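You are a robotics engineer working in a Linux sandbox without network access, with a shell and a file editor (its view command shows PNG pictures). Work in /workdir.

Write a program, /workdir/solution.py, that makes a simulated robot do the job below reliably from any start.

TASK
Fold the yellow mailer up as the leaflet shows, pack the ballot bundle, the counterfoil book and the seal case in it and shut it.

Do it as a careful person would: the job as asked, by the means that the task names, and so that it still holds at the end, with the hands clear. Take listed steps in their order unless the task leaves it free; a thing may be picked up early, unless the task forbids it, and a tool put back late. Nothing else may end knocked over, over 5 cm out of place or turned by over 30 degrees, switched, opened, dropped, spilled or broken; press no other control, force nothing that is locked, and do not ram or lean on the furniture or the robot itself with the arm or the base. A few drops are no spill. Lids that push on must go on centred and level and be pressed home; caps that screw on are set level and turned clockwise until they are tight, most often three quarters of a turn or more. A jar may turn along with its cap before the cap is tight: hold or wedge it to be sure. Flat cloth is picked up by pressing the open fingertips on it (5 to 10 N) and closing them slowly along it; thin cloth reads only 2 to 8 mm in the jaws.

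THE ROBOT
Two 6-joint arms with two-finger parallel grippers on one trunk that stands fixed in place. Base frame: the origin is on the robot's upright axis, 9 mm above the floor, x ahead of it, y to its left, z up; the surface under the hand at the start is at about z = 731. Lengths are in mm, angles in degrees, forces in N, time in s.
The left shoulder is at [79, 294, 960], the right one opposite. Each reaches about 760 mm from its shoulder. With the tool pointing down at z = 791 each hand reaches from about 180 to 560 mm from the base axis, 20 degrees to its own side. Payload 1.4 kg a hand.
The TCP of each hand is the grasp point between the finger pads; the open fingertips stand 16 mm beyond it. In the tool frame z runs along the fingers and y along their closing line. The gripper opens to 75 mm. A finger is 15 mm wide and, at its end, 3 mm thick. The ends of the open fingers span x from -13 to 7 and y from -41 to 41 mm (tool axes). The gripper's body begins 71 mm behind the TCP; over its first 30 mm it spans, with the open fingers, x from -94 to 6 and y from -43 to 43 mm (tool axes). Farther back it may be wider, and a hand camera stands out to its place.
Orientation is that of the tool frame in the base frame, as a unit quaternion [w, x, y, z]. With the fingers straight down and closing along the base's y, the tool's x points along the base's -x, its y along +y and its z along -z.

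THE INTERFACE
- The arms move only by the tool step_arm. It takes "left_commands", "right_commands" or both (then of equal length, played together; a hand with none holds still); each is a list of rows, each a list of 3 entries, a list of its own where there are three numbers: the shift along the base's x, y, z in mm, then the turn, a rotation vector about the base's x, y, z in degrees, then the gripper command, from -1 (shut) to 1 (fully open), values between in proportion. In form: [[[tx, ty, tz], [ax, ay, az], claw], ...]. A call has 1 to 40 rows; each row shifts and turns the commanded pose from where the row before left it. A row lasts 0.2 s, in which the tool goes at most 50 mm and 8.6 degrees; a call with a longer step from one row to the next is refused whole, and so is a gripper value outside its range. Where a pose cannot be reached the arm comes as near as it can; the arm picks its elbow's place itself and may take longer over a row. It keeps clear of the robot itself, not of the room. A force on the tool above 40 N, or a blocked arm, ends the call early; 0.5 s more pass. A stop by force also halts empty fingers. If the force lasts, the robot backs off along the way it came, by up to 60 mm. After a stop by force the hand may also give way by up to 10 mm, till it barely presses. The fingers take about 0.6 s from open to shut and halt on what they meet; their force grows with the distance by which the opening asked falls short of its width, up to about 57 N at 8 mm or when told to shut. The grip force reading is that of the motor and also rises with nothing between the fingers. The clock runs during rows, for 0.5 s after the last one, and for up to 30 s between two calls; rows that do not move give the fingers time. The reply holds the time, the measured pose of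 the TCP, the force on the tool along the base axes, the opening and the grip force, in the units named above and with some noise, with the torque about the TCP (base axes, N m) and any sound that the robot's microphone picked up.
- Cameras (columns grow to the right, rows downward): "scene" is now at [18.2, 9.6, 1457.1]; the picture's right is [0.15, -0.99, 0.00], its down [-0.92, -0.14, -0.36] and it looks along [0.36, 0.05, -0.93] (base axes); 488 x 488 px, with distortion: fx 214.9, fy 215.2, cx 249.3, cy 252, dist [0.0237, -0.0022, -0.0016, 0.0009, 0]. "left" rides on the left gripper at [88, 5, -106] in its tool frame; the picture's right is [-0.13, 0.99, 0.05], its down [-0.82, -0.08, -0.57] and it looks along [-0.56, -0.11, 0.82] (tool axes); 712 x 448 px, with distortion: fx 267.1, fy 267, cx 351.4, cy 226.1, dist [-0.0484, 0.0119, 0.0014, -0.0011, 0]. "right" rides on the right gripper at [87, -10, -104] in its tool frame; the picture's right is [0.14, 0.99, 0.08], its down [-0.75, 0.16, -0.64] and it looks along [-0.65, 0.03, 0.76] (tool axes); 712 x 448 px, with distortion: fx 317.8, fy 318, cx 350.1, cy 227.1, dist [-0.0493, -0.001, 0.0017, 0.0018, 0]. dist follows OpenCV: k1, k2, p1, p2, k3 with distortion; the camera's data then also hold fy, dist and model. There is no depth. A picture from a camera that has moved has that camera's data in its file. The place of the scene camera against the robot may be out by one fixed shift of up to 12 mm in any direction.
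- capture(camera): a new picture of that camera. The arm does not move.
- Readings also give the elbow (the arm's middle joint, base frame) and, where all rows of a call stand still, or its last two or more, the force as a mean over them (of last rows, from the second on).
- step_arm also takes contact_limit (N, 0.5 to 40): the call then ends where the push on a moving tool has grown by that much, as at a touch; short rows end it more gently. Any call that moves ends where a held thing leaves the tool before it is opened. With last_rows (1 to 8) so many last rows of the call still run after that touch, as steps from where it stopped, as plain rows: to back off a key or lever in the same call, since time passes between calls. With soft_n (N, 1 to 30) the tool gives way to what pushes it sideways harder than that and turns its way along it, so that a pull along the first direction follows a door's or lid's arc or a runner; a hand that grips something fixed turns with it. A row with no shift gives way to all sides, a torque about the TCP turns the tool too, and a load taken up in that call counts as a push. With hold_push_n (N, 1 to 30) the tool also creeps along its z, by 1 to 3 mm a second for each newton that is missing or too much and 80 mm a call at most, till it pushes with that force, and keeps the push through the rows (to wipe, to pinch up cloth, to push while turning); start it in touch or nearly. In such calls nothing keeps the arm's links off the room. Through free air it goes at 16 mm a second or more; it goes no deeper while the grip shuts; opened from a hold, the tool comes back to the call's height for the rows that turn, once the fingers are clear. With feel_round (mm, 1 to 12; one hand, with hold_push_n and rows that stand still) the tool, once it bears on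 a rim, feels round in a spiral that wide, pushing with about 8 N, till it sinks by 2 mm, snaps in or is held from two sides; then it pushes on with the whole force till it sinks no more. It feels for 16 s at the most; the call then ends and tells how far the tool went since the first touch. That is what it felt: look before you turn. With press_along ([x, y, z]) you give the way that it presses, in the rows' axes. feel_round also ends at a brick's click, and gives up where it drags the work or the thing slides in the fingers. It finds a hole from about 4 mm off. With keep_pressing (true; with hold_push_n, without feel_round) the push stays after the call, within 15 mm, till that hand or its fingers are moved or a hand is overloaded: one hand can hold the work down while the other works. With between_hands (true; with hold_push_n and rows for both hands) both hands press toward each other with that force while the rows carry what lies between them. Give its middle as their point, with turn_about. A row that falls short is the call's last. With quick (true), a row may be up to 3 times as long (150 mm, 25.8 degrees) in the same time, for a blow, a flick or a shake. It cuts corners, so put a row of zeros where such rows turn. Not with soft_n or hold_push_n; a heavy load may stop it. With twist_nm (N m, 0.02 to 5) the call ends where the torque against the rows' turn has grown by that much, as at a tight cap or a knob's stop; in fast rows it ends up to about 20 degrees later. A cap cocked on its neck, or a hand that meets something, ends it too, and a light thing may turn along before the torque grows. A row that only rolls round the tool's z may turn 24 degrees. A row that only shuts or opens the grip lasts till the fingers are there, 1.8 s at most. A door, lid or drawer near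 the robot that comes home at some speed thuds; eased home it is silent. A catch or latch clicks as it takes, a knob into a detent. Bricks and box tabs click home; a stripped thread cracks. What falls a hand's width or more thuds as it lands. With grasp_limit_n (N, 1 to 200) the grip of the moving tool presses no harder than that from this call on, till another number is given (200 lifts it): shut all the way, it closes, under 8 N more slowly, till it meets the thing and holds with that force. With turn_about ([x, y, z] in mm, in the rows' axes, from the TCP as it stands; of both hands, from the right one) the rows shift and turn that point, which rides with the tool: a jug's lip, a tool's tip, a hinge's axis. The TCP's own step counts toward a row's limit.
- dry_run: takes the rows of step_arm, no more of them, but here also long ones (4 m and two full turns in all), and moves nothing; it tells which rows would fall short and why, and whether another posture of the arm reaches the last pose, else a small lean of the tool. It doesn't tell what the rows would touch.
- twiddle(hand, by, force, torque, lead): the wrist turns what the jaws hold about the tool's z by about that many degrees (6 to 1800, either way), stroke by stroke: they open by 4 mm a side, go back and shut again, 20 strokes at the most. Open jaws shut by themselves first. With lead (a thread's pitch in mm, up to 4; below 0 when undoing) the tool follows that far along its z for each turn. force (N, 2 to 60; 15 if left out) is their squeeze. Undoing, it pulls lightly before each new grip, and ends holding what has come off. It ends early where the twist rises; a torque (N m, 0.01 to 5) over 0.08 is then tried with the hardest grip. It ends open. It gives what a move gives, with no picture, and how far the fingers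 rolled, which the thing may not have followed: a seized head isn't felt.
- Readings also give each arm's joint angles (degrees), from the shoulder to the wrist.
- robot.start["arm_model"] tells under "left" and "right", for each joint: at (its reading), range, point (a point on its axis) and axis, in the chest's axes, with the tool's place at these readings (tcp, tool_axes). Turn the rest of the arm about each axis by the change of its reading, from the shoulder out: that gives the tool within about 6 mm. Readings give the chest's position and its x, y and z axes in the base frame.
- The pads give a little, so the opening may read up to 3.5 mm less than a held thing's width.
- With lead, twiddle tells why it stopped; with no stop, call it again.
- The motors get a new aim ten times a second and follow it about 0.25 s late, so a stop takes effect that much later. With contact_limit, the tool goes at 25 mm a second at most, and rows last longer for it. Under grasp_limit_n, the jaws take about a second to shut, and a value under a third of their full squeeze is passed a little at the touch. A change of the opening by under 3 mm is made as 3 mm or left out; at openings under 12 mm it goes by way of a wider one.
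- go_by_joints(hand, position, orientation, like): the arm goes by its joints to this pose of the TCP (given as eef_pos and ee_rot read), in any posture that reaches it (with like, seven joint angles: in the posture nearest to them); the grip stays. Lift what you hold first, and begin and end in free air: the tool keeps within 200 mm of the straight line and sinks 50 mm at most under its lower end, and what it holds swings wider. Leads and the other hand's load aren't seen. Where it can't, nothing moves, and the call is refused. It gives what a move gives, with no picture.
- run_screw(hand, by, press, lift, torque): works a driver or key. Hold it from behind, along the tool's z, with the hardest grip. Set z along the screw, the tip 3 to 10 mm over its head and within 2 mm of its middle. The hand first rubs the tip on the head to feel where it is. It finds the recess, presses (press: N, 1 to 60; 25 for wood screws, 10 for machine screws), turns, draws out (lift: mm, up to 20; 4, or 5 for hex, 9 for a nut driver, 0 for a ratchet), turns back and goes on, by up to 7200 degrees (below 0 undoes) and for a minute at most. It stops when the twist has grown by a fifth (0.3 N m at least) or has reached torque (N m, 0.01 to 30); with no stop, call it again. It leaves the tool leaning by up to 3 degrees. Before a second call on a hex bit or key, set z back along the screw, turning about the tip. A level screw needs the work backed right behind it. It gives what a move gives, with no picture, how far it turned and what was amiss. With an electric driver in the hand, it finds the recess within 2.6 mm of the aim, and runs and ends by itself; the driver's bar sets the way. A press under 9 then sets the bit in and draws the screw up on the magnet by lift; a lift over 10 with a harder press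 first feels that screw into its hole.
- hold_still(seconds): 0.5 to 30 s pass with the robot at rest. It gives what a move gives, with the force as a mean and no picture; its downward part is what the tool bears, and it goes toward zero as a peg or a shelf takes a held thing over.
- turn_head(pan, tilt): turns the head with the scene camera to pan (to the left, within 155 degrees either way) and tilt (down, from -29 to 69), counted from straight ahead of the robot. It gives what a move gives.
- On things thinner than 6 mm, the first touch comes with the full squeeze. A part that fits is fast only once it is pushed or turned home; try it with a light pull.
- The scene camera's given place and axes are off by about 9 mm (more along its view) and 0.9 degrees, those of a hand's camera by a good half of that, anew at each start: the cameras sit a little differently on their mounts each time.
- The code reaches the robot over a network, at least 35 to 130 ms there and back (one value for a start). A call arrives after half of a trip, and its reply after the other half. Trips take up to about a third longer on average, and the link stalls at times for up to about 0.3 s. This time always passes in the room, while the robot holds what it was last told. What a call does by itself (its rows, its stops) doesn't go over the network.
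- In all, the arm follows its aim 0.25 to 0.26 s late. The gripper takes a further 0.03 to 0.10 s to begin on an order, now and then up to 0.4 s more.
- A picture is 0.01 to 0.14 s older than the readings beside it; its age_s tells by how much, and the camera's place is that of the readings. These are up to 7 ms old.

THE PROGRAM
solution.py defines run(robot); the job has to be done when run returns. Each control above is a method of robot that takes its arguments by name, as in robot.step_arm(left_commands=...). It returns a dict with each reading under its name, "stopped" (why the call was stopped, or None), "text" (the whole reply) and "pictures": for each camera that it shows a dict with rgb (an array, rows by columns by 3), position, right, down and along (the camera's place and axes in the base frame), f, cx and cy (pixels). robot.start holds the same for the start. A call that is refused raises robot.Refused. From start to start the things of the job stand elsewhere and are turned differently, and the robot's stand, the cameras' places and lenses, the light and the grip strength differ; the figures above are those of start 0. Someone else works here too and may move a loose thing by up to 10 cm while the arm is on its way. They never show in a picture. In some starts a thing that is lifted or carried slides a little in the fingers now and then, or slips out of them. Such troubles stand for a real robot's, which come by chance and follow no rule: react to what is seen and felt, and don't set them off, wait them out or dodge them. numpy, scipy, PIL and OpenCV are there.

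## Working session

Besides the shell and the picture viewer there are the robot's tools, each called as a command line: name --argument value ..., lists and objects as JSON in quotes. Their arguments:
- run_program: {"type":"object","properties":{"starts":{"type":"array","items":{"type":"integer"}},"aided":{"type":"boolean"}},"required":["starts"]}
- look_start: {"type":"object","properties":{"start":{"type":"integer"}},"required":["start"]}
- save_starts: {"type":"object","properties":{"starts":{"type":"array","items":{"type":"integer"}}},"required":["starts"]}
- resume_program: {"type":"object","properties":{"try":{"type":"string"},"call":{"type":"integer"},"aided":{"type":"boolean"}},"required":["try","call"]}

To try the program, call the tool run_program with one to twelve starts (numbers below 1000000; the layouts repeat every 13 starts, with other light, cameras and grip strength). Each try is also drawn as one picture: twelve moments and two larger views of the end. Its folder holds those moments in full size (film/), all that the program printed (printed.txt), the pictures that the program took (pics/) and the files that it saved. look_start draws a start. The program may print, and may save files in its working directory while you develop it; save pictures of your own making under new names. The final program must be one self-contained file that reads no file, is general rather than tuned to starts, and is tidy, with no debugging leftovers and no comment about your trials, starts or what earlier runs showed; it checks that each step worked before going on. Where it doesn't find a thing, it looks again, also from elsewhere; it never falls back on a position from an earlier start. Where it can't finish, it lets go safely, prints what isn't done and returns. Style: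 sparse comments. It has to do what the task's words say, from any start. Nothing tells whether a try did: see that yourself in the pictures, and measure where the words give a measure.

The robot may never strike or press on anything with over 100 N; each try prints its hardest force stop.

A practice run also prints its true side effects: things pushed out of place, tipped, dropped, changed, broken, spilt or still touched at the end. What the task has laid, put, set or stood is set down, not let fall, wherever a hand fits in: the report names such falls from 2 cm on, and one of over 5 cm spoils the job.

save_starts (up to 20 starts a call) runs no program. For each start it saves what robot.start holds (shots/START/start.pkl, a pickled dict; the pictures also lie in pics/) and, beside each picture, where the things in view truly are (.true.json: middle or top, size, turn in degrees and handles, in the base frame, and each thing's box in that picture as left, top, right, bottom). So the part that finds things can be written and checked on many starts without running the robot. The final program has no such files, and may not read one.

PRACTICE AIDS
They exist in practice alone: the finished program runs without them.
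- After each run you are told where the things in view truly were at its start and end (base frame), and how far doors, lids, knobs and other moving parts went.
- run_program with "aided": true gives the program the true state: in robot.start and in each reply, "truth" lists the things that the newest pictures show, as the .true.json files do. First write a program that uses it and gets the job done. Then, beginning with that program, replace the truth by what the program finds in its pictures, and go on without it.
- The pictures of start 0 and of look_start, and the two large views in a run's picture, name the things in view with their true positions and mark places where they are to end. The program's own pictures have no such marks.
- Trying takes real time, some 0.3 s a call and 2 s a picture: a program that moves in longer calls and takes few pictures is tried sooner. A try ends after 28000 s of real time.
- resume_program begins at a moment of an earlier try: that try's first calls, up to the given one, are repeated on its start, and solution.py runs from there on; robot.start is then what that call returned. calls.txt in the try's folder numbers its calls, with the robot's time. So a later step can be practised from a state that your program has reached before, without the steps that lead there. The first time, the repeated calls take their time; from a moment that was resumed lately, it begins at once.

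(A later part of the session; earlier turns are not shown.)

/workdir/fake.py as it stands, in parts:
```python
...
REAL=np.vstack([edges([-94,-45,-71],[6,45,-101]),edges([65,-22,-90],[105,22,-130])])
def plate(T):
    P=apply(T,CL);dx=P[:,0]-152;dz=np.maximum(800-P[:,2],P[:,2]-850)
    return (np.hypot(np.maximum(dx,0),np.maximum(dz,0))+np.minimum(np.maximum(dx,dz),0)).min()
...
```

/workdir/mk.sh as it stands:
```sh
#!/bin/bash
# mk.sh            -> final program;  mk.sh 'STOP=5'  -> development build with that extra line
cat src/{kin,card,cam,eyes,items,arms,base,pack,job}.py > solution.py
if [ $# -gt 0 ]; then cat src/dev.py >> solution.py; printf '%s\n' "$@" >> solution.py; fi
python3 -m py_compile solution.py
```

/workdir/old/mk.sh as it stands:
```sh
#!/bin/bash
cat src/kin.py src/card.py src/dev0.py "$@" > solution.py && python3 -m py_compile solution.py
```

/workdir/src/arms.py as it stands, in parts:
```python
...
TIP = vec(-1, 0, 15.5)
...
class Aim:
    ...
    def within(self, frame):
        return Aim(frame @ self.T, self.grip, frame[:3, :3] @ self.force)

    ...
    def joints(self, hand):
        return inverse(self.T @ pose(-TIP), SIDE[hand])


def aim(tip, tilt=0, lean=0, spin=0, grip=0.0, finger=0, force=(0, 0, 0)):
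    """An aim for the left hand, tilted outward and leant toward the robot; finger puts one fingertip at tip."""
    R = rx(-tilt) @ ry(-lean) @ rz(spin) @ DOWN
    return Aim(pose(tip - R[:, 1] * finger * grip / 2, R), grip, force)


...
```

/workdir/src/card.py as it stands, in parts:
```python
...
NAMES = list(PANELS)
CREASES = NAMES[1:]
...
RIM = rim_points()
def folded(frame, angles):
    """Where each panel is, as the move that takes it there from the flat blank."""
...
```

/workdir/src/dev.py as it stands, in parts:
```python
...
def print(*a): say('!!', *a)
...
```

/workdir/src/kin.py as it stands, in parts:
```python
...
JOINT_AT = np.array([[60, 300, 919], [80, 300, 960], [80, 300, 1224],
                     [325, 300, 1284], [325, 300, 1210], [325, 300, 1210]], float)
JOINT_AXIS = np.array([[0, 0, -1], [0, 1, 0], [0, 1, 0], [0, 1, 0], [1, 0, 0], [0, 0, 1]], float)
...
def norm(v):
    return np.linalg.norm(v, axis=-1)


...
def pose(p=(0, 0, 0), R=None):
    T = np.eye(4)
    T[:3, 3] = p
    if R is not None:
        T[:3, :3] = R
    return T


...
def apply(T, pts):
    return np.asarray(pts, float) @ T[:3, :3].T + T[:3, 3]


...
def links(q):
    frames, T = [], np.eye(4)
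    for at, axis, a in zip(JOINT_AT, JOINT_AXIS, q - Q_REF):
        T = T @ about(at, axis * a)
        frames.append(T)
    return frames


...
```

```bash
cd /workdir && for r in 065 066 067 068; do echo "## $r"; ls runs/${r}_start0 | tr '\n' ' '; cat runs/${r}_start0/out.txt 2>/dev/null | cut -c1-210 | tail -45; done | head -150
```

```text
## 065
calls.txt film film.png log.pkl marks.pkl out.txt pics printed.txt solution.py 264 (0, 25, 0, 1) l[ 44.4  38.4 235.1] e[-6.9 -1.6  0.3] F[ 1 -1  3] box[ 0 -3  0] y0 t0 bw=90 fw=89 llw=19 lwt=81 lid=5 rfe=90 riw=94 rlw=1 row=90 rwt=87 tf=18
265 (-3, 50, 0, 2) l[ 44.5  39.2 228.4] e[-2.4 -0.8  1.8] F[ 0 -3  0] box[ 0 -3  0] y0 t0 bw=89 fw=89 llw=19 lwt=81 lid=1 rfe=90 riw=94 rlw=1 row=90 rwt=87 tf=46
266 (-10, 80, 0, 2.5) l[ 55.5  40.  214.1] e[ 0.4 -0.   1.5] F[-1 -1  1] box[ 0 -3  0] y0 t0 bw=88 fw=89 llw=19 lwt=81 lid=-5 rfe=90 riw=94 rlw=1 row=90 rwt=87 tf=78
267 (-18, 100, 0, 3) l[ 69.3  40.7 203.5] e[-1.5  0.7  2.6] F[-4  1  2] box[ 1 -3  0] y0 t0 bw=86 fw=89 llw=19 lwt=81 lid=-10 rfe=90 riw=94 rlw=1 row=90 rwt=87 tf=96
270  box[ 1 -3  0] y0 t0 bw=90 fw=89 llw=19 lwt=81 lid=2 rfe=90 riw=94 rlw=1 row=90 rwt=87 tf=38
271  l[ 84.2  40.1 245.8] e[-3.   0.1 -4.1] F[-5  1 -2] box[ 1 -3  0] y0 t0 bw=90 fw=89 llw=19 lwt=81 lid=2 rfe=90 riw=94 rlw=1 row=90 rwt=87 tf=38
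272 (45, 69.6) l[ 68.8  39.9 240.1] e[ 0.5 -0.1  1.2] F[ 4 -1  1] box[ 1 -3  0] y0 t0 bw=90 fw=89 llw=19 lwt=81 lid=3 rfe=90 riw=94 rlw=1 row=90 rwt=87 tf=44
273 (70, 69.6) l[ 66.   39.9 233.1] e[10.4 -0.1 11.9] F[3 1 6] box[ 1 -3  0] y0 t0 bw=90 fw=89 llw=19 lwt=81 lid=2 rfe=90 riw=94 rlw=1 row=90 rwt=87 tf=53
  >> 274  ['the right forearm leant on something, up to 5 N']
274 (95, 69.8) l[ 48.6  40.1 191.4] e[-2.8  0.1 -8.4] F[ 0 -1  5] box[ 1 -3  0] y0 t0 bw=90 fw=89 llw=19 lwt=81 lid=10 rfe=90 riw=94 rlw=1 row=90 rwt=87 tf=98
275 (120, 56.4) l[ 35.4  41.7 168. ] e[-14.3   1.7 -10.9] F[0 0 2] box[ 1 -3  0] y0 t0 bw=91 fw=89 llw=19 lwt=81 lid=4 rfe=90 riw=94 rlw=1 row=90 rwt=87 tf=119
276 (150, 38.2) l[ 36.1  42.1 167.9] e[-19.8   2.1   8. ] F[-1  0 10] box[ 1 -3  2] y0 t2 bw=91 fw=89 llw=19 lwt=81 lid=5 rfe=90 riw=93 rlw=1 row=90 rwt=87 tf=132
  >> 277  ['stopped in row 2 (left hand): the held thing left the tool; the commanded pose is now the measured one']
278 (175, 11.3) l[ 65.   37.8 160.7] e[ 0.3 -2.2  8.2] F[-4  0  3] box[-2 -6  0] y-1 t0 bw=90 fw=89 llw=19 lwt=81 lid=-1 rfe=90 riw=93 rlw=1 row=90 rwt=87 tf=169
279  box[-2 -6  0] y-1 t0 bw=90 fw=89 llw=19 lwt=81 lid=-1 rfe=90 riw=93 rlw=1 row=90 rwt=87 tf=169
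282  box[-1 -6  0] y-1 t0 bw=90 fw=89 lfe=90 llw=19 lwt=81 lid=-1 rfe=90 riw=93 rlw=1 row=90 rwt=87
284 == mark t=581 box[-1 -6  0] y-1 t0 bw=90 fw=89 llw=19 lwt=81 lid=-1 rbe=90 rfe=90 riw=93 rlw=1 row=90 rwt=87
-- 18
286 ((0, 0, 0), 70.1) l[105.1 141.  150. ] e[ 0.6 -0.5 -2. ] F[4 1 0] box[-2 -6  0] y-1 t0 bw=90 fw=89 llw=19 lwt=81 lid=-1 rbe=90 rfe=90 riw=93 rlw=1 row=90 rwt=87
287 ((25, 1.2, 15), 70.1) l[ 70.  137.7 149.7] e[ 0.7 -0.2 -2.2] F[3 2 0] box[-2 -6  0] y-1 t0 bw=90 fw=89 llw=33 low=90 lwt=81 rbe=90 rfe=90 riw=93 rlw=1 row=90 rwt=87
288 ((50, 2.4, 15), 69.8) l[ 51.9 125.8 149.4] e[-0.4 -0.4 -2.6] F[-1  1 -1] box[-3 -5  0] y0 t0 fw=89 liw=99 llw=52 low=90 lwt=81 rbe=90 rfe=90 riw=93 rlw=1 row=90 rwt=87
289 ((75, 2.7, 8), 70.1) l[ 48.8 107.1 152.2] e[ 0.  -1.5  0.2] F[3 4 0] box[-3 -5  1] y0 t0 fw=89 liw=99 llw=73 lwt=81 lid=4 rbe=90 rfe=90 riw=93 row=90 rwt=87 tf=98
290 ((95, 2.8, 0), 70.1) l[ 53.5  89.2 151.9] e[-0.8 -3.2 -0. ] F[-2  1  0] box[-2 -5  1] y-1 t1 fw=89 liw=99 llw=94 lwt=81 lid=1 rbe=90 rfe=90 riw=93 row=90 rwt=87 tf=98
291 ((120, 2.8, 0), 54.2) l[ 48.3  69.4 151.9] e[-2.9 -3.9 -0. ] F[ 3  3 -1] box[-1 -4  1] y-1 t1 fw=89 liw=99 llw=116 lwt=81 lid=-1 rbe=90 rfe=90 riw=93 row=90 rwt=87 tf=98
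292 ((150, 2.8, 0), 32.4) l[ 55.6  54.7 151.6] e[-0.8 -1.3 -0.3] F[-2  1  0] box[-1 -5  1] y-2 t1 fw=90 liw=99 llw=142 lwt=81 lid=-1 rbe=90 rfe=90 riw=93 row=90 rwt=87 tf=98
293 ((175, 2.8, 0), 9.4) l[ 67.   52.5 149.9] e[ 2.1  2.8 -2.1] F[-4  2  1] box[ 0 -7  0] y-2 t0 fw=90 liw=99 llw=171 lwt=81 lid=-1 rbe=90 rfe=90 riw=93 row=90 rwt=87 tf=98
294  box[ 0 -7  0] y-2 t0 fw=90 liw=99 llw=169 lwt=81 lid=-1 rbe=90 rfe=90 riw=93 row=90 rwt=87 tf=98
296  box[ 0 -7  0] y-2 t0 bw=90 fw=90 llw=94 lwt=81 lid=-1 rbe=90 rfe=90 riw=93 rlw=1 row=90 rwt=87
298 == mark t=606 box[ 0 -7  0] y-2 t0 bw=90 fw=90 llw=94 lwt=81 lid=-1 rbe=90 rfe=90 riw=93 rlw=1 row=90 rwt=87
-- 19
302 2.2 l[-67.9  56.7  37.3] e[-1.4  1.7 -4.7] F[-1  2  7] box[-1  2  0] y-1 t0 bw=90 fw=90 lfe=90 liw=99 llw=94 low=90 lwt=81 lid=-1 rfe=90 rlw=1 rwt=86
303 == mark t=618 box[-1  2  0] y-1 t0 bw=90 fw=90 lfe=90 liw=99 llw=94 low=90 lwt=81 lid=-1 rfe=90 rlw=1 rwt=86
-- 20
305 ((0, 0, 0), 70.1) r[ 116.3 -132.5  159.3] e[11.8  9.   7.4] F[ 2  0 -1] box[-1  2  0] y-1 t0 bw=90 fw=90 lfe=90 liw=99 llw=94 low=90 lwt=81 lid=-1 rbe=90 rlw=1 rwt=86
306 ((25, 1.2, 15), 70.1) r[  84.4 -129.3  160.6] e[15.2  8.7  8.6] F[ 5 -2 -2] box[-1  2  1] y-1 t1 bw=91 fw=90 lfe=90 liw=99 llw=94 low=90 lwt=81 lid=6 rbe=90 rlw=8 rwt=86
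307 ((50, 2.4, 15), 69.8) r[  71.  -118.3  163.1] e[18.6  8.  11.2] F[ 2 -1  0] box[-1  1  1] y-1 t1 bw=91 fw=91 lfe=90 liw=99 llw=94 low=90 lwt=81 lid=13 rbe=90 rlw=9 rwt=86
308 ((75, 2.7, 8), 69.8) r[  70.2 -100.9  165.4] e[21.4  7.7 13.5] F[ 5 -3  2] box[-1  1  2] y-1 t1 fw=91 lfe=90 liw=99 llw=94 low=90 lwt=81 lid=16 rbe=90 rlw=11 rwt=86 tf=83
309 ((95, 2.8, 0), 69.8) r[ 74.8 -81.9 167.5] e[20.4 10.5 15.5] F[ 2 -3  1] box[-1  1  1] y-1 t1 bw=91 fw=91 lfe=90 liw=99 llw=94 low=90 lwt=81 lid=15 rlw=14 rwt=86 tf=83
310 ((120, 2.8, 0), 53.8) r[ 71.1 -64.7 166.8] e[19.8  8.5 14.8] F[ 3 -3  0] box[-1  1  1] y-1 t1 bw=91 fw=91 lfe=90 liw=99 llw=94 low=90 lwt=81 lid=14 rlw=16 rwt=86 tf=83
311 ((150, 2.8, 0), 32.2) r[ 73.7 -47.  163.4] e[17.4  9.  11.4] F[ 0 -2  0] box[-1  1  1] y-1 t1 bw=91 fw=91 lfe=90 liw=99 llw=94 low=90 lwt=81 lid=10 rlw=15 rwt=86 tf=83
312 ((175, 2.8, 0), 11.0) r[ 79.4 -41.6 159.1] e[14.5  8.1  7.1] F[ 0 -2  1] box[-1  1  0] y-1 t0 bw=91 fw=90 lfe=90 liw=99 llw=94 low=90 lwt=81 lid=6 rlw=9 rwt=86 tf=83
313  box[-1  1  0] y-1 t0 bw=91 fw=90 lfe=90 liw=99 llw=94 low=90 lwt=81 lid=6 rlw=9 rwt=86 tf=83
315  box[-4 -1  0] y-2 t0 bw=91 fw=90 lfe=90 liw=99 llw=94 low=90 lwt=81 lid=1 rfe=90 rlw=2 rwt=86
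317 == mark t=643 box[-4 -1  0] y-2 t0 bw=91 fw=90 lbe=90 lfe=90 liw=99 llw=94 low=90 lwt=81 lid=1 rlw=2 rwt=86
wall 217
## 066
calls.txt film film.png log.pkl marks.pkl out.txt pics printed.txt solution.py -- 20
304  r[ -24.8 -249.4  132.9] e[5.2 0.6 2.9] F[-1  2  0] box[-1  2  0] y-1 t0 bw=90 fw=90 lbe=90 lfe=90 liw=99 llw=94 low=90 lwt=81 lid=-1 rlw=1 rwt=86
306 ((0, 0, 0), 70.1) r[ 103.7 -142.   149.8] e[-0.7 -0.5 -2.2] F[ 3 -1 -1] box[-1  2  0] y-1 t0 bw=90 fw=90 lbe=90 lfe=90 liw=99 llw=94 low=90 lwt=81 rlw=1 rwt=86
307 ((25, 1.2, 15), 69.8) r[  73.4 -138.4  151.4] e[ 4.1 -0.5 -0.5] F[ 4 -1 -1] box[-1  1  1] y-1 t1 bw=91 fw=91 lbe=90 lfe=90 liw=99 llw=94 low=90 lwt=81 lid=9 rlw=12 rwt=86
308 ((50, 2.4, 15), 69.8) r[  58.  -131.4  149.7] e[ 5.7 -5.1 -2.3] F[ 5 -4 -1] box[-2  1  2] y-1 t2 fw=91 lbe=90 lfe=90 liw=99 llw=94 low=90 lwt=81 riw=93 rlw=28 row=90 rwt=86
309 ((75, 2.7, 8), 70.1) r[  47.3 -107.7  150.7] e[-1.6  0.9 -1.3] F[ 2 -2  0] box[-2  1  0] y-1 t0 fw=90 lbe=90 lfe=90 liw=99 llw=94 low=90 lwt=81 lid=3 rlw=82 rwt=86 tf=83
310 ((95, 2.8, 0), 70.1) r[ 51.  -89.  149.5] e[-3.3  3.4 -2.4] F[-2 -2  0] box[0 2 0] y0 t0 fw=90 lbe=90 lfe=90 liw=99 low=90 lwt=81 riw=93 rlw=103 rwt=86 tf=83
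311 ((120, 2.8, 0), 53.8) r[ 47.  -70.  151.9] e[-4.2  3.2 -0.1] F[ 3 -1 -1] box[1 2 0] y0 t0 fw=90 lbe=90 lfe=90 liw=99 low=90 lwt=81 lid=-2 riw=93 rlw=121 rwt=86 tf=83
312 ((150, 2.8, 0), 31.9) r[ 55.8 -55.6 151.2] e[-0.5  0.4 -0.8] F[-2 -2  0] box[1 2 0] y0 t0 fw=90 lbe=90 lfe=90 liw=99 low=90 lwt=81 lid=-1 riw=93 rlw=147 rwt=86 tf=83
313 ((175, 2.8, 0), 10.6) r[ 64.  -52.4 150.3] e[-1.  -2.7 -1.7] F[-1 -2  0] box[1 2 0] y0 t0 fw=90 lbe=90 lfe=90 liw=99 llw=94 low=90 lwt=81 lid=1 rlw=171 rwt=86 tf=83
314  box[1 2 0] y0 t0 fw=90 lbe=90 lfe=90 liw=99 llw=94 low=90 lwt=81 lid=1 rlw=171 rwt=86 tf=83
316  box[1 2 0] y0 t0 bw=90 fw=90 lbe=90 lfe=90 liw=99 llw=94 low=90 lwt=81 lid=-1 rfe=90 rwt=86
318 == mark t=644 box[1 2 0] y0 t0 bw=90 fw=90 lbe=90 lfe=90 liw=99 llw=94 low=90 lwt=81 lid=-1 rfe=90 rwt=86
-- 21
!! reach 319 right [ -13.7   47.2   72.5  100.4   33.  -130.5] -12
  >> 319  ['right hand out of reach, approached as far as the arm can: row 16 (row 16: joint 4, 6 at its end (1 is at the shoulder); short by 2.0 mm and 4.0 degrees)']
322 HALT l[-68.1  54.3  37.8] e[-0.7  1.3 -4.2] F[0 1 6] r[  21.6 -246.3  159.3] e[0. 0. 0.] F[-4  1  0] box[0 0 0] y0 t0 bw=90 fw=90 liw=99 llw=94 low=90 lwt=81 lid=-1 riw=93 rlw=94 row=90 rwt=86 tf=83
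wall 72
## 067
calls.txt film film.png log.pkl marks.pkl out.txt pics printed.txt solution.py -- 21
319  box[0 0 0] y0 t0 lbe=90 liw=99 llw=94 low=90 lwt=81 rbe=90 riw=93 rlw=94 row=90 rwt=86 tf=83
320  l[ 67.8  41.2 227.1] e[ 1.6  1.2 -2. ] F[-5  1 -1] box[0 0 0] y0 t0 bw=90 lbe=90 llw=94 lwt=81 lid=-1 rbe=90 riw=93 rlw=94 row=90 rwt=86 tf=83
321 ((0, 95, 15), 58.3) l[ 56.   39.6 201.1] e[ 0.6 -0.4  0.9] F[ 3 -1  2] box[0 0 0] y0 t0 bw=90 lbe=90 liw=99 llw=94 lwt=81 lid=1 riw=93 rlw=94 row=90 rwt=86 tf=98
322 ((10, 110, 8, 1), 49.4) l[ 34.1  39.7 181. ] e[ 0.8 -0.3 -0.5] F[3 0 2] box[0 0 0] y0 t0 bw=90 lbe=90 liw=99 llw=94 low=90 lwt=81 lid=5 rlw=94 row=90 rwt=86 tf=114
323 ((20, 113, 5, 2), 46.6) l[ 24.5  39.5 170.1] e[ 8.8 -0.5  1.8] F[2 0 2] box[0 0 0] y0 t0 bw=91 fw=90 lbe=90 liw=99 llw=94 low=90 lwt=81 lid=10 rlw=94 rwt=86 tf=121
325 ((30, 113, 3, 2), 47.3) l[ 17.   39.1 161.8] e[16.  -0.9  7.9] F[ 3 -1  4] box[-1  0  0] y1 t0 bw=91 fw=90 lbe=90 liw=99 llw=94 low=90 lwt=81 lid=14 rlw=94 rwt=86 tf=125
326 ((30, 118, -2, 2), 41.3) l[ 16.6  39.  160.6] e[16.2 -1.   8.9] F[2 0 3] box[-3  0  0] y1 t0 bw=91 fw=90 lbe=90 liw=99 llw=94 low=90 lwt=81 lid=15 rlw=94 rwt=86 tf=130
327 ((45, 118, -2, 2.5), 41.3) l[ -5.4  38.6 142.5] e[12.3 -1.4 10.5] F[ 2 -1  4] box[-3  0  0] y1 t0 bw=91 fw=90 lbe=90 liw=99 llw=94 low=90 lwt=81 lid=32 rlw=94 rwt=86 tf=132
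328 ((58, 118, -2, 2.5), 41.5) l[-20.8  38.2 120.1] e[ 8.1 -1.8  8.6] F[ 0 -1  4] box[-3  0  0] y1 t0 bw=91 fw=90 lbe=90 liw=99 llw=94 low=90 lwt=81 lid=48 rlw=94 rwt=86 tf=133
330 ((70, 118, -2, 2.5), 41.5) l[-34.6  38.5  88.7] e[ 0.2 -1.5 -2.1] F[-2  0  4] box[-3  0  0] y1 t0 bw=91 fw=90 liw=99 llw=94 low=90 lwt=81 lid=70 rfe=90 rlw=94 rwt=86 tf=130
332 == mark t=670 box[-3  0  0] y1 t0 bw=91 fw=90 liw=99 llw=94 low=90 lwt=81 lid=70 rfe=90 rlw=94 rwt=86 tf=130
-- 22
334  r[-15.5 -44.9  96.7] e[-2.8 -4.9 -7. ] F[0 1 3] box[-3  1  0] y1 t0 fw=90 liw=99 llw=94 low=90 lwt=81 lid=77 rfe=90 riw=93 rlw=94 rwt=86 tf=126
335  r[-14.8 -44.4  97. ] e[-2.1 -4.4 -6.7] F[0 0 2] box[-2  1  0] y0 t0 fw=89 llw=94 lwt=81 lid=77 rbe=90 rfe=90 riw=93 rlw=94 row=90 rwt=86 tf=100
338 (10, 4) r[-16.2 -44.1  89.2] e[ 0.6 -4.1 -0.3] F[ 0 -4 11] box[-2  1  0] y0 t0 bw=91 fw=89 llw=94 lwt=81 lid=82 rfe=90 riw=93 rlw=94 row=90 rwt=86 tf=97
339 (0, 4) r[-16.2 -44.2  88.1] e[ 2.3 -4.2 13.3] F[ 0 -6 18] box[-2  1  0] y0 t0 bw=91 fw=89 llw=94 lwt=81 lid=82 rfe=90 riw=93 rlw=94 row=90 rwt=86 tf=97
340 (0, 8) r[-16.5 -44.4  87. ] e[ 2.  -4.4 12.2] F[-1 -6 20] box[-2  1  0] y0 t0 bw=91 fw=89 llw=94 lwt=81 lid=82 rfe=90 riw=93 rlw=94 row=90 rwt=86 tf=97
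341 (0, 14) r[-17.5 -45.1  85.9] e[ 1.  -5.1 11.1] F[-2 -5 25] box[-2  1  0] y0 t0 bw=91 fw=89 llw=94 lwt=81 lid=82 rfe=90 riw=93 rlw=94 row=90 rwt=86 tf=97
343  r[-17.7 -39.7 142.2] e[ 0.8  0.3 -0.6] F[ 0  0 -1] box[-1  7  0] y0 t0 bw=91 fw=89 llw=94 lwt=81 lid=55 rfe=90 riw=93 rlw=94 row=90 rwt=86 tf=97
347 == mark t=701 box[-1  7  0] y0 t0 lfe=90 liw=99 llw=94 low=90 lwt=81 rfe=90 riw=93 rlw=94 row=90 rwt=86 tf=97
wall 69
## 068
calls.txt film film.png log.pkl marks.pkl out.txt pics printed.txt solution.py 282 ((25, 1.2, 7), 69.4) r[  78.1 -140.6  134.2] e[ 0.8 -2.7 -5.8] F[ 5 -2  0] box[-3 -1  1] y0 t1 fw=91 lfe=90 liw=99 llw=91 low=90 lwt=81 rbe=90 riw=94 rlw=13 row=90 rwt=86
283 ((50, 2.4, 4), 69.4) r[  63.9 -132.8  132.4] e[ 0.6 -6.6 -7.5] F[ 5 -4 -1] box[-4 -1  1] y0 t1 fw=91 lfe=90 liw=99 llw=91 low=90 lwt=81 rbe=90 riw=94 rlw=32 row=90 rwt=86
284 ((75, 2.7, 0), 69.6) r[  54.8 -110.5  133.8] e[-2.  -1.9 -6.1] F[ 1 -3  1] box[-4 -1  0] y0 t0 fw=90 lfe=90 liw=99 low=90 lwt=81 lid=4 rbe=90 riw=94 rlw=79 row=90 rwt=86
285 ((95, 2.8, 0), 69.6) r[ 49.2 -91.6 134.3] e[-5.2  0.8 -5.7] F[ 0 -2  1] box[-3 -1  0] y0 t0 fw=90 lfe=90 liw=99 low=90 lwt=81 rbe=90 riw=94 rlw=103 row=90 rwt=86
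286 ((120, 2.8, 0), 53.8) r[ 44.2 -71.6 134.2] e[-7.1  1.7 -5.8] F[ 3 -2  0] box[-3 -1  0] y0 t0 fw=90 lfe=90 liw=99 low=90 lwt=81 lid=-1 rbe=90 riw=94 rlw=123 row=90 rwt=86
287 ((150, 2.8, 0), 31.9) r[ 52.2 -58.7 134.8] e[-4.1 -2.7 -5.2] F[-3 -2  1] box[-3  0  0] y1 t0 fw=90 lfe=90 liw=99 low=90 lwt=81 lid=-1 rbe=90 riw=94 rlw=146 rwt=86
288 ((175, 2.8, 0), 10.6) r[ 61.5 -53.2 133.5] e[-3.4 -3.5 -6.5] F[ 0 -1  0] box[-3  0  0] y1 t0 bw=90 fw=90 lfe=90 liw=99 low=90 lwt=81 rbe=90 rlw=171 rwt=86
289  box[-3  0  0] y1 t0 bw=90 fw=90 lfe=90 liw=99 low=90 lwt=81 rbe=90 rlw=171 rwt=86
291  box[-3  0  0] y1 t0 bw=90 fw=90 lfe=90 liw=99 llw=91 low=90 lwt=81 lid=-1 rfe=90 rlw=95 rwt=86
293 == mark t=603 box[-3  0  0] y1 t0 bw=90 fw=90 lbe=90 lfe=90 liw=99 llw=91 low=90 lwt=81 lid=-1 rlw=95 rwt=86
-- 19
295 2.2 r[ 64.7 -39.9 229.1] e[-1.8  0.1 -9.1] F[-1 -1  3] box[-3 -1  0] y0 t0 bw=90 fw=90 lbe=90 lfe=90 liw=99 llw=91 low=90 lwt=81 lid=2 rlw=94 tf=-2
296 (-3, 50, 0, 2) r[ 47.4 -40.8 227.6] e[ 0.4 -0.8  1. ] F[0 2 1] box[-3 -1  0] y1 t0 bw=90 fw=90 lbe=90 lfe=90 liw=99 llw=91 low=90 lwt=81 lid=3 rlw=94 tf=45
297 (-12, 85, 0, 2.5) r[ 61.3 -41.3 213.3] e[ 2.3 -1.3  3.4] F[-1  1  3] box[-3 -1  0] y1 t0 bw=87 fw=90 lbe=90 lfe=90 liw=99 llw=91 low=90 lwt=81 lid=-4 rlw=94 tf=81
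298 (-24, 108, 0, 3) r[ 83.7 -42.6 201.3] e[ 0.4 -2.6  6.5] F[-4 -1  4] box[-3 -1  0] y1 t0 bw=85 fw=90 lbe=90 lfe=90 liw=99 low=90 lwt=81 lid=-11 rlw=93 rwt=86 tf=102
301  box[-3 -2  0] y1 t0 bw=90 fw=90 lbe=90 lfe=90 liw=99 llw=91 low=90 lwt=81 rlw=93 rwt=86 tf=41
302  r[ 84.2 -42.1 238.6] e[-3.7 -2.1 -9.4] F[-1  0 -1] box[-3 -2  0] y1 t0 bw=90 fw=90 lbe=90 lfe=90 liw=99 llw=91 low=90 lwt=81 lid=1 rlw=93 tf=41
303 (45, 70.1) r[ 73.  -41.9 235.8] e[ 3.3 -1.9 -1.7] F[ 4 -1  1] box[-3 -2  0] y1 t0 bw=90 fw=90 lbe=90 lfe=90 liw=99 llw=91 low=90 lwt=81 lid=3 rlw=93 tf=44
  >> 304  ['the left forearm leant on something, up to 4 N']
304 (70, 70.1) r[ 72.8 -42.1 235.9] e[15.4 -2.1 15.4] F[ 4 -1  7] box[-3 -2  0] y1 t0 bw=90 fw=90 lbe=90 lfe=90 liw=99 llw=91 low=90 lwt=81 lid=2 rlw=93 tf=46
  >> 305  ['the left forearm leant on something, up to 6 N']
305 (95, 69.8) r[ 84.6 -42.3 225.8] e[31.2 -2.3 25.8] F[ 3 -2 12] box[-3 -2  0] y1 t0 bw=90 fw=90 lbe=90 lfe=90 liw=99 llw=91 low=90 lwt=81 lid=-3 rlw=93 tf=67
  >> 306  ['the left forearm leant on something, up to 5 N']
306 (120, 49.9) r[ 71.1 -37.8 199.7] e[22.7  2.2 19.8] F[-2 -1 12] box[-3 -2  0] y1 t0 bw=89 fw=90 lbe=90 lfe=90 liw=99 llw=91 low=90 lwt=81 lid=5 rlw=93 tf=118
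307 (132, 42.2) r[ 45.9 -42.4 160.3] e[ -3.9  -2.4 -11.3] F[0 0 3] box[-3 -2  0] y1 t0 fw=90 lbe=90 lfe=90 liw=99 llw=91 low=90 lwt=81 lid=3 rlw=93 rwt=86 tf=138
308  r[ 46.2 -42.6 160.1] e[ -3.7  -2.6 -11.5] F[0 0 3] box[-3 -2  0] y1 t0 bw=89 fw=90 llw=91 lwt=81 lid=3 rbe=90 riw=94 rlw=93 row=90 rwt=86 tf=138
310 == mark t=638 box[-3 -2  0] y1 t0 bw=89 fw=90 llw=91 lwt=81 lid=3 rbe=90 riw=94 rlw=93 row=90 rwt=86 tf=138
-- 20
311 (15, 42.2) r[ 18.5 -45.7 154.1] e[ -2.4  -5.7 -11.5] F[4 1 1] box[-15  -6   0] y-1 t0 bw=91 fw=90 llw=90 lwt=81 lid=10 rbe=90 riw=94 rlw=93 row=90 rwt=86 tf=142
312 (30, 42.5) r[  0.4 -44.3 146. ] e[ 2.  -4.3 -4.6] F[4 2 1] box[-17  -6   0] y-1 t0 bw=91 fw=90 llw=90 lwt=81 lid=23 rbe=90 riw=94 rlw=93 row=90 rwt=86 tf=143
313 (45, 42.5) r[-16.1 -43.2 131.4] e[ 3.2 -3.2  1.1] F[1 0 3] box[-17  -6   0] y-1 t0 bw=91 fw=90 llw=90 lwt=81 lid=37 rbe=90 riw=94 rlw=93 row=90 rwt=86 tf=143
314 (58, 42.7) r[-29.6 -41.7 104.2] e[ 0.5 -1.7 -5.4] F[0 0 5] box[-17  -6   0] y0 t0 bw=91 fw=90 llw=90 lwt=81 lid=56 rbe=90 riw=94 rlw=93 row=90 rwt=86 tf=142
  >> 315  ['stopped in row 4 (right hand): the held thing left the tool; the commanded pose is now the measured one']
316 (70, 42.0) r[-35.8 -42.1  87.9] e[-0.2 -2.1 -0.7] F[-2  0  6] box[-16  -5   0] y0 t0 bw=91 fw=90 llw=90 lwt=81 lid=67 rbe=90 riw=94 rlw=93 row=90 rwt=86 tf=142
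318 == mark t=648 box[-16  -5   0] y0 t0 bw=91 fw=90 liw=99 llw=90 lwt=81 lid=67 riw=94 rlw=93 row=90 rwt=86 tf=142
-- 21
320  l[-16.7  45.3  97.7] e[-4.   5.3 -6. ] F[-2  2  5] box[-16  -5   0] y0 t0 fw=90 liw=99 llw=90 low=90 lwt=81 lid=72 riw=94 rlw=93 row=90 rwt=86 tf=145
321  l[-15.4  43.6  98.6] e[-2.7  3.6 -5.2] F[-1  0  2] box[-14  -7   0] y1 t0 fw=89 lbe=90 liw=99 llw=90 low=90 lwt=81 lid=71 riw=94 rlw=93 rwt=86 tf=103
324 (10, 4) l[-19.1  43.3  83.4] e[-2.3  3.3 -6.1] F[1 1 6] box[-14  -7   0] y1 t0 bw=91 fw=89 liw=99 llw=89 low=90 lwt=81 lid=83 rlw=93 row=90 rwt=86 tf=96
325 (0, 4) l[-20.   43.4  73.6] e[-1.5  3.4 -1.2] F[1 2 5] box[-14  -7   0] y1 t0 bw=91 fw=89 liw=99 llw=89 low=90 lwt=81 lid=91 rlw=93 row=90 rwt=86 tf=89
326 (0, 8) l[-20.   44.2  72.6] e[-1.5  4.2 -2.2] F[-1  1 11] box[-14  -7   0] y1 t0 bw=91 fw=89 liw=99 llw=89 low=90 lwt=81 lid=91 rlw=93 row=90 rwt=86 tf=89
327 (0, 12) l[-20.3  44.8  71.8] e[-1.8  4.8 -3. ] F[-1  2 15] box[-14  -7   0] y1 t0 bw=91 fw=89 liw=99 llw=89 low=90 lwt=81 lid=91 rlw=93 row=90 rwt=86 tf=89
329  l[-19.2  41.  142.7] e[-0.7  1.  -0.1] F[ 0  0 -2] box[-14  -7   0] y1 t0 bw=91 fw=89 liw=99 llw=89 low=90 lwt=81 lid=91 rfe=90 row=90 rwt=86 tf=89
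334 == mark t=680 box[-14  -7   0] y1 t0 bw=91 fw=89 lfe=90 liw=99 low=90 lwt=81 lid=91 rfe=90 riw=94 rlw=93 row=90 rwt=86 tf=89
wall 345
```

```bash
cd /workdir && cat src/kin.py src/card.py
```

```text
"""Folds the yellow mailer, packs the three election items into it and shuts it."""
import re
from contextlib import suppress

import cv2
import numpy as np
from scipy import ndimage
from scipy.spatial.transform import Rotation

SIDE = {"left": 1, "right": -1}
DOWN = np.diag([-1.0, 1.0, -1.0])
LIMITS = np.array([[-148, 173], [-88, 118], [2, 175], [-88, 88], [2, 178], [-118, 118]], float)
Q_REF = np.array([0, 0, 90, 90, 90, 0.0])
JOINT_AT = np.array([[60, 300, 919], [80, 300, 960], [80, 300, 1224],
                     [325, 300, 1284], [325, 300, 1210], [325, 300, 1210]], float)
JOINT_AXIS = np.array([[0, 0, -1], [0, 1, 0], [0, 1, 0], [0, 1, 0], [1, 0, 0], [0, 0, 1]], float)
TCP_REF = np.array([281, 300, 1043.7])
TRUNK_EDGE = np.array([163, 0, 850.0])


def vec(*a):
    return np.array(a, float)


def norm(v):
    return np.linalg.norm(v, axis=-1)


def unit(v):
    return np.asarray(v, float) / np.maximum(norm(v), 1e-9)[..., None]


def dot(a, b):
    return np.sum(a * b, -1)


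def lookup(x, *rows):
    """Interpolates in a table whose first column is x."""
    rows = np.array(rows, float)
    return [np.interp(x, rows[:, 0], column) for column in rows.T[1:]]


def rot(v):
    return cv2.Rodrigues(np.radians(np.asarray(v, float)))[0]


def rotvec(R):
    return Rotation.from_matrix(R).as_rotvec(degrees=True)


def rx(a):
    return rot([a, 0, 0])


def ry(a):
    return rot([0, a, 0])


def rz(a):
    return rot([0, 0, a])


def sin(a):
    return np.sin(np.radians(a))


def cos(a):
    return np.cos(np.radians(a))


def atan(y, x):
    return np.degrees(np.arctan2(y, x))


def wrap(a):
    return (a + 180) % 360 - 180


def pose(p=(0, 0, 0), R=None):
    T = np.eye(4)
    T[:3, 3] = p
    if R is not None:
        T[:3, :3] = R
    return T


def heading(T):
    return atan(T[1, 0], T[0, 0])


def inv(T):
    return pose(-T[:3, :3].T @ T[:3, 3], T[:3, :3].T)


def apply(T, pts):
    return np.asarray(pts, float) @ T[:3, :3].T + T[:3, 3]


def about(point, turn):
    R = rot(turn)
    return pose(np.asarray(point, float) - R @ point, R)


def mirrored(T, side=-1):
    M = np.diag([1.0, side, 1.0, 1.0])
    return M @ T @ M


def blend(A, B, s):
    return pose(A[:3, 3] + s * (B[:3, 3] - A[:3, 3]), rot(s * rotvec(B[:3, :3] @ A[:3, :3].T)) @ A[:3, :3])


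def twist(A, B):
    """The small move from pose A to pose B, as a shift and a turn about the origin."""
    D = B @ inv(A)
    return np.r_[D[:3, 3], D[2, 1], D[0, 2], D[1, 0]]


def reading(reply, hand):
    w, x, y, z = reply[hand + "_ee_rot"]
    return pose(reply[hand + "_eef_pos"], Rotation.from_quat([x, y, z, w]).as_matrix())


def links(q):
    frames, T = [], np.eye(4)
    for at, axis, a in zip(JOINT_AT, JOINT_AXIS, q - Q_REF):
        T = T @ about(at, axis * a)
        frames.append(T)
    return frames


def forward(q, side):
    return mirrored(links(q)[-1] @ pose(TCP_REF, DOWN), side)


def inverse(T, side):
    """Joint angles for a tool pose, and how many degrees they keep from their ends."""
    T = mirrored(T, side)
    w = apply(T, [-44, 0, -166.3]) - [60, 300, 960]
    turn = atan(w[1], w[0])
    M = rz(-turn) @ T[:3, :3] @ DOWN
    pitch, swing, roll = atan(M[0, 2], M[2, 2]), atan(-M[1, 2], np.hypot(M[1, 0], M[1, 1])), atan(M[1, 0], M[1, 1])
    r, z = np.hypot(w[0], w[1]) - 20 + 74 * sin(pitch), w[2] + 74 * cos(pitch)
    fore, span = np.hypot(245, 60), np.hypot(r, z)
    bend = np.degrees(np.arccos(np.clip((span ** 2 - 264 ** 2 - fore ** 2) / (2 * 264 * fore), -1, 1)))
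    q2 = atan(r, z) - atan(fore * sin(bend), 264 + fore * cos(bend))
    q3 = bend + atan(60, 245)
    q = vec(-turn, q2, q3, pitch + 180 - q2 - q3, 90 + swing, roll)
    return q, min(np.min(q - LIMITS[:, 0]), np.min(LIMITS[:, 1] - q), 264 + fore - span)


def jacobian(q, side, point):
    """Millimetres that a point of the hand goes for each radian of each joint."""
    flip = vec(1, side, 1)
    return np.array([np.cross(T[:3, :3] @ axis, point * flip - apply(T, at)) * flip
                     for T, at, axis in zip(links(q), JOINT_AT, JOINT_AXIS)]).T


def bulk(q, side, opening):
    """Balls (centre, radius) that fill the gripper, and those that fill the rest of the arm."""
    gripper = [(x, y, -85, 33) for x in (-20, -70) for y in (-25, 25)]
    for z, out, radius, xs in ((12, 2, 6, (0,)), (3, 4, 7, (1, -9)), (-7, 6, 9, (0, -14)), (-19, 8, 11, (-2, -16, -30)),
                               (-35, 11, 15, (-4, -26, -48)), (-56, 14, 22, (-8, -44, -80))):
        gripper += [(x, s * (opening / 2 + out), z, radius) for x in xs for s in (1, -1)]
    wrist = [(-44, 0, z, 38) for z in range(-240, -100, 30)] + [(-90, 0, -166, 42), (95, 0, -118, 30)]
    balls = np.array(gripper + wrist + [(x, 0, -117, 15) for x in (10, 30, 50, 70)], float)
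    balls[:, :3] = apply(forward(q, side), balls[:, :3])
    joints = [apply(T, at) * [1, side, 1] for T, at in zip(links(q), JOINT_AT)]
    arm = [(*p, 68) for a, b in zip(joints[1:3], joints[2:4]) for p in np.linspace(a, b, 7)]
    return balls[:len(gripper)], np.vstack([balls[len(gripper):], arm])


def blank():
    """The mailer's panels: parent, point and axis of the crease, and outline when flat.

    The box frame lies in the middle of the bottom, with x toward the lid and y to the left."""
    def whole(half):
        return half + [(u, -v) for u, v in half[::-1]]

    panels = {"bottom": (None, None, None, whole([(-66.5, 108.3), (66.5, 108.3)]))}
    for name, parent, u, half in (
            ("front", "bottom", -66.5, [(-128.6, 3), (-132, 8), (-139.1, 10.5), (-139.1, 105), (-66.5, 105)]),
            ("back", "bottom", 66.5, [(66.5, 105), (139.3, 105)]),
            ("lid", "back", 139.3, [(139.3, 96.7), (268.7, 96.7)]),
            ("tuck", "lid", 268.7, [(268.7, 92.5), (318, 92), (330, 85), (335.4, 73)])):
        panels[name] = (parent, vec(u, 0, 0), vec(0, -np.sign(u), 0), whole(half))
    ear = [(69.5, 105), (71, 167), (121.3, 167), (134.7, 142), (137.2, 105)]
    for hand, side in SIDE.items():
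        for name, parent, outline in (
                ("front ear", "front", [(-u, v) for u, v in ear[::-1]]),
                ("back ear", "back", ear),
                ("outer", "bottom", [(-67.9, 108.3), (-67.9, 181.3), (67.9, 181.3), (67.9, 108.3)]),
                ("top", hand + " outer", [(-65, 181.3), (-63.8, 188.2), (63.8, 188.2), (65, 181.3)]),
                ("inner", hand + " top", [(-63.8, 188.2), (-60.8, 258.7), (60.8, 258.7), (63.8, 188.2)]),
                ("wing", "lid", [(142, 96.7), (145.2, 113), (154.8, 128), (167.5, 140.5), (181.3, 151),
                                 (196.5, 160.7), (239.7, 160.7), (262.3, 96.7)])):
            panels[f"{hand} {name}"] = (parent, vec(0, side * outline[0][1], 0), vec(side, 0, 0),
                                        [(u, side * v) for u, v in outline[::side]])
    return {k: (p, at, axis, np.c_[outline, np.zeros(len(outline))]) for k, (p, at, axis, outline) in panels.items()}


PANELS = blank()
NAMES = list(PANELS)
CREASES = NAMES[1:]


def hangs_on(name, crease):
    return name == crease or (name is not None and hangs_on(PANELS[name][0], crease))


def panel_map():
    """The flat blank as a picture of panel numbers, one pixel to the millimetre."""
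    cells = np.full((700, 700), 255, np.uint8)
    for number, (*_, outline) in enumerate(PANELS.values()):
        cv2.fillPoly(cells, [np.round(outline[:, :2] + 350).astype(np.int32)], number)
    return cells


def rim_points():
    """Rows of panel number, place, outward direction and whether the point lies on a crease."""
    rows = []
    for number, (*_, outline) in enumerate(PANELS.values()):
        turning = np.sign(cv2.contourArea(outline[:, :2].astype(np.float32), True))
        for a, b in zip(outline, np.roll(outline, -1, 0)):
            out, count = turning * unit(np.cross(b - a, [0, 0, 1])), int(norm(b - a) / 5)
            for k in range(count if count > 1 else 0):
                p = a + (b - a) * (k + 0.5) / count
                crease = any(NAMES[number] in (name, parent) and norm(np.cross(p - at, axis)) < 0.1
                             for name, (parent, at, axis, _) in PANELS.items() if parent)
                if not (abs(p[1]) > 258 and 18 < abs(p[0]) < 50):
                    rows.append((number, *p, *out, crease))
    return np.array(rows)


CARRIES = np.array([[hangs_on(name, crease) for name in NAMES] for crease in CREASES])
PANEL_MAP = panel_map()
RIM = rim_points()


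def folded(frame, angles):
    """Where each panel is, as the move that takes it there from the flat blank."""
    places = {"bottom": frame}
    for name, (parent, at, axis, _) in PANELS.items():
        if parent:
            places[name] = places[parent] @ about(at, axis * angles[name])
    return np.array(list(places.values()))


def cast(places, eye, rays):
    """How far along each ray each panel is met."""
    back = np.linalg.inv(places)
    start, way = back[:, :3, :3] @ eye + back[:, :3, 3], rays @ back[:, :3, :3].transpose(0, 2, 1)
    far = -start[:, 2:] / (way[..., 2] + 1e-9)
    cell = np.clip(start[:, None, :2] + far[..., None] * way[..., :2] + 350.5, 0, 699).astype(int)
    hit = (PANEL_MAP[cell[..., 1], cell[..., 0]] == np.arange(len(places))[:, None]) & (far > 0)
    return np.where(hit, far, np.inf)
```

```bash
cd /workdir && cat fake.py; cat tmp/ed.py; ls runs/077_start10/film runs/068_start0/film
```

```text
# offline check of solution.py: reach, self-collision and table clearance with an ideal robot
import sys,pickle,numpy as np
from scipy.spatial import cKDTree
exec(open('solution.py').read())
def edges(lo,hi,n=7):
    P=[];c=np.array([lo,hi],float)
    for ax in range(3):
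        for i in(0,1):
            for j in(0,1):
                p=np.zeros((n,3));p[:,ax]=np.linspace(c[0,ax],c[1,ax],n);p[:,(ax+1)%3]=c[i,(ax+1)%3];p[:,(ax+2)%3]=c[j,(ax+2)%3];P.append(p)
    return np.vstack(P)
def cloud(p):
    bx0,bx1,by,bz0,bz1,fy,fx,fz,cx0,cx1,cy,cz0,cz1,mr,mz,ty=p
    P=[edges([bx0,-by,bz0],[bx1,by,bz1]),edges([cx0,-cy,cz0],[cx1,cy,cz1],4),edges([-44-mr,-mr,-101],[-44+mr,mr,mz]),np.linspace([0,0,-110],[88,0,-110],6)]
    for s in(1,-1): P+=[np.linspace([3,s*ty,16],[6,s*fy,fz],8),np.linspace([-7,s*ty,16],[fx,s*fy,fz],8),np.linspace([6,s*fy,fz],[fx,s*fy,fz],6)]
    return np.vstack(P)
CL=cloud([-104,6,54,-63,-117,76,-95,-59,63,104,22,-99,-138,28,-225,45]);TREE=cKDTree(CL)
REAL=np.vstack([edges([-94,-45,-71],[6,45,-101]),edges([65,-22,-90],[105,22,-130])])
def plate(T):
    P=apply(T,CL);dx=P[:,0]-152;dz=np.maximum(800-P[:,2],P[:,2]-850)
    return (np.hypot(np.maximum(dx,0),np.maximum(dz,0))+np.minimum(np.maximum(dx,dz),0)).min()
def hands(A,B): return TREE.query(apply(inv(A)@B,CL))[0].min()-5

exec(open('tmp/clear.py').read())
import builtins,inspect
class Rob:
    Refused=ValueError;start=pickle.load(open('shots/0/start.pkl','rb'))
def check(y0,only=None,dx=0,card=False,yaw=None):
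    job=Job(Rob());A=job.arms;out={};st=dict(busy=(),name='')
    job.station=lambda x:pose([x+dx,y0,741.5],rz(y0/15 if yaw is None else yaw))
    def slide(x): job.box.frame=job.station(x);job.go(BOTH,HOME)
    job.slide=slide;job.glance=lambda *a,**k:0;job.survey=lambda *a,**k:job.go(BOTH,HOME);job.miss=lambda h:vec(0,0,6)*(job.here(h).tip[2]<-5)
    A.opening=lambda h:9 if abs(job.here(h).tip[1])>90 else 3
    def move(paths,mm=30,deg=6,rest=0,**k):
        f=next(f for f in inspect.stack(0)[1:] if f.function not in('go','braced','travel','step'));S=A.rows(paths,mm,deg,0);W={};A.clicks=2
        def note(k,v,lim):
            if v<lim: W[k]=min(W.get(k,99),round(v))
        for i in range(1,len(next(iter(S.values())))):
            for h in S:
                a=A.aim[h]=S[h][i];T=a.T@pose(-TIP);q,m=a.joints(h);j=np.minimum(q-LIMITS[:,0],LIMITS[:,1]-q)
                note(h[0]+(f' q{j.argmin()+1}' if j.min()<=m else ' reach'),m,6);note(h[0]+' plate',plate(T),25);note(h[0]+' table',apply(T,REAL)[:,2].min()-740,5)
                if card:
                    for c,d in clearance(inv(job.box.frame)@a.T,a.grip,job.box.fold,[n for n in NAMES if any(hangs_on(n,b) for b in st['busy'])],6).items():
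                        flat=abs(folded(np.eye(4),job.box.fold)[NAMES.index(c.split('/')[1])][2,2])>.999
                        if not((flat or A.aim[h].grip==0 and ('front' in c or 'outer' in c or 'inner' in c)) and c.startswith(('tip','finger'))): note(h[0]+' '+c,d,6)
            note('hands',hands(*[a.T@pose(-TIP) for a in A.aim.values()]),25)
            B=[bulk(a.joints(h)[0],SIDE[h],a.grip)[1] for h,a in A.aim.items()]
            note('arms',(norm(B[0][:,None,:3]-B[1][:,:3])-B[0][:,None,3]-B[1][:,3]).min()+20,10)
        if W and f.function!='slide':
            o=out.setdefault(st['name']+'/'+f.function+f':{f.lineno-f.frame.f_code.co_firstlineno}',{})
            for k,v in W.items(): o[k]=min(o.get(k,99),v)
    A.move=move;A.at=lambda h:A.aim[h].T
    ears=lambda h,a:{h+' back ear':a,h+' front ear':a};side=lambda h:{h+' '+k:90 for k in('outer','top','inner','back ear','front ear')}
    for name,args,after,extra in (('lift_wing',(),{'left wing':21},{}),('crease_front',(),{'front':21,'back':0},{}),('raise_front',(),{'front':83},{}),('crease_back',(),{'back':29},{}),('raise_back',(),{'back':82},{}),
        ('fold_ears',('right',),ears('right',93),{}),('fold_ears',('left',),ears('left',93),{}),('first_side',(),side('left'),dict(front=90,back=90)),('second_side',(),side('right'),{}),('spread',('left',),{},{}),
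        ('fold_wing',('left',),{'left wing':93},{}),('fold_wing',('right',),{'right wing':93},{}),('crease_tuck',(),{'tuck':41},{}),('shut',(),{'lid':90},{})):
        st.update(name=name+''.join(a[0] for a in args),busy=list(after))
        if name=='spread': slide(410)
        if not only or name in only: getattr(job,name)(*args);job.go(BOTH,HOME)
        job.box.fold.update(after,**extra)
    for k,v in out.items(): builtins.print(y0,k,v)
if __name__=='__main__': exec(sys.argv[1])
def sub(f,a,b,n=1):
    f=f if '/' in f or '.' in f else f'src/{f}.py'
    s=open(f).read();assert s.count(a)==n,(f,a,s.count(a));open(f,'w').write(s.replace(a,b))
def cut(f,a,b,new):
    s=open(f'src/{f}.py').read();i=s.index(a);j=s.index(b,i) if b else len(s);open(f'src/{f}.py','w').write(s[:i]+new+s[j:])
runs/068_start0/film:
00_440s.png
01_464s.png
02_488s.png
03_516s.png
04_546s.png
05_577s.png
06_577s.png
07_608s.png
08_641s.png
09_678s.png
10_678s.png
11_680s.png

runs/077_start10/film:
00_725s.png
01_749s.png
02_764s.png
03_787s.png
04_807s.png
05_837s.png
06_861s.png
07_887s.png
08_927s.png
09_969s.png
10_1009s.png
11_1025s.png
```

```bash
cd /workdir && ./mk.sh && cat > tmp/anch.py <<'E'
exec(open('fake.py').read().split("if __name__")[0])
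B=pose([410,0,741.5])
def motor(a,h='left'):
    q,m=a.joints(h);L=links(q)[3];w=apply(L,JOINT_AT[4]);ax=L[:3,:3]@JOINT_AXIS[4]
    return w,ax,q,m
def tuckpts(d,a):
    f={k:0 for k in CREASES};f.update(back=90,lid=d,tuck=a)
    P=folded(B,f)[NAMES.index('tuck')];R=RIM[RIM[:,0]==NAMES.index('tuck')]
    return apply(P,R[:,1:4])
def clr(w,ax,P):
    s=(P-w)@ax;r=norm(P-w-s[:,None]*ax);ds=np.maximum(s-108,-40-s);dr=r-30
    return (np.hypot(np.maximum(ds,0),np.maximum(dr,0))+np.minimum(np.maximum(ds,dr),0)).min()
def rep(name,a):
    a=a.within(B);w,ax,q,m=motor(a)
    print(name,'q',np.round(q),'m',round(m),'plate',round(plate(a.T@pose(-TIP))),'table',round(apply(a.T@pose(-TIP),REAL)[:,2].min()-740),'w',np.round(w-B[:3,3]),[round(clr(w,ax,tuckpts(d,t))) for d,t in((2,30),(2,46),(2,53),(5,70),(10,60),(10,90),(25,60),(-12,85))])
if __name__=='__main__':
    rep('front35',aim([-66.5,55,42],35,0,-90));rep('side30',aim([-22,104.7,38],0,30))
    for t,v,z in((45,60,48),(50,65,54),(55,70,58),(60,70,60)):
        for s in(-90,90): rep(f'front {t} {v} {s}',aim([-66.5,v,z],t,0,s))
    for l,u in((31,-14),(40,-14),(45,-20),(50,-20),(55,-20)): rep(f'side {l} {u}',aim([u,104.7,50],0,l))
E
python3 tmp/anch.py
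```

```text
front35 q [ 32.  24. 124.  12.  61. -53.] m 51 plate 116 table 69 w [-67. 124. 216.] [0, -13, -18, -6, -11, 16, 7, 5]
side30 q [ 35.  23. 125.   7. 107.  32.] m 50 plate 69 table 78 w [-76. 105. 217.] [4, -7, -9, 2, -7, 22, 4, 21]
front 45 60 -90 q [ 27.  22. 130.   4.  51. -55.] m 45 plate 116 table 49 w [-66. 158. 207.] [18, 5, 1, 12, 11, 27, 27, 19]
front 45 60 90 q [ 16.  32. 135.  -2.  47. 112.] m 6 plate 116 table 45 w [-67. 219. 146.] [82, 81, 80, 76, 75, 72, 72, 81]
front 50 65 -90 q [ 24.  21. 133.   1.  45. -56.] m 42 plate 116 table 42 w [-67. 177. 204.] [27, 21, 21, 29, 29, 40, 42, 35]
front 50 65 90 q [ 14.  34. 135.  -5.  42. 110.] m 8 plate 116 table 40 w [-67. 232. 138.] [99, 98, 98, 94, 93, 90, 90, 99]
front 55 70 -90 q [ 20.  21. 135.  -3.  40. -57.] m 38 plate 116 table 33 w [-67. 194. 197.] [45, 42, 41, 47, 47, 54, 57, 51]
front 55 70 90 q [ 11.  36. 136.  -7.  37. 109.] m 9 plate 116 table 33 w [-66. 244. 127.] [115, 115, 115, 112, 110, 108, 108, 116]
front 60 70 -90 q [ 18.  23. 137.  -8.  35. -56.] m 33 plate 116 table 22 w [-67. 206. 188.] [59, 56, 56, 59, 59, 64, 67, 64]
front 60 70 90 q [ 10.  39. 136. -12.  32. 110.] m 8 plate 116 table 24 w [-67. 249. 114.] [126, 126, 125, 123, 121, 119, 118, 127]
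side 31 -14 q [ 35.  22. 123.   8. 107.  31.] m 52 plate 77 table 87 w [-71. 105. 228.] [0, -3, 0, 10, 2, 31, 13, 30]
side 40 -14 q [ 38.  20. 132.  -6. 113.  31.] m 43 plate 65 table 64 w [-98. 105. 217.] [31, 20, 20, 25, 16, 41, 17, 51]
side 45 -20 q [ 40.  19. 138. -14. 117.  31.] m 37 plate 55 table 51 w [-118.  105.  209.] [55, 43, 40, 40, 30, 53, 25, 70]
side 50 -20 q [ 42.  19. 142. -23. 121.  30.] m 33 plate 53 table 38 w [-132.  105.  200.] [73, 60, 56, 51, 42, 61, 32, 85]
side 55 -20 q [ 44.  21. 145. -32. 124.  29.] m 30 plate 52 table 25 w [-144.  105.  189.] [91, 77, 73, 64, 54, 71, 40, 100]
```

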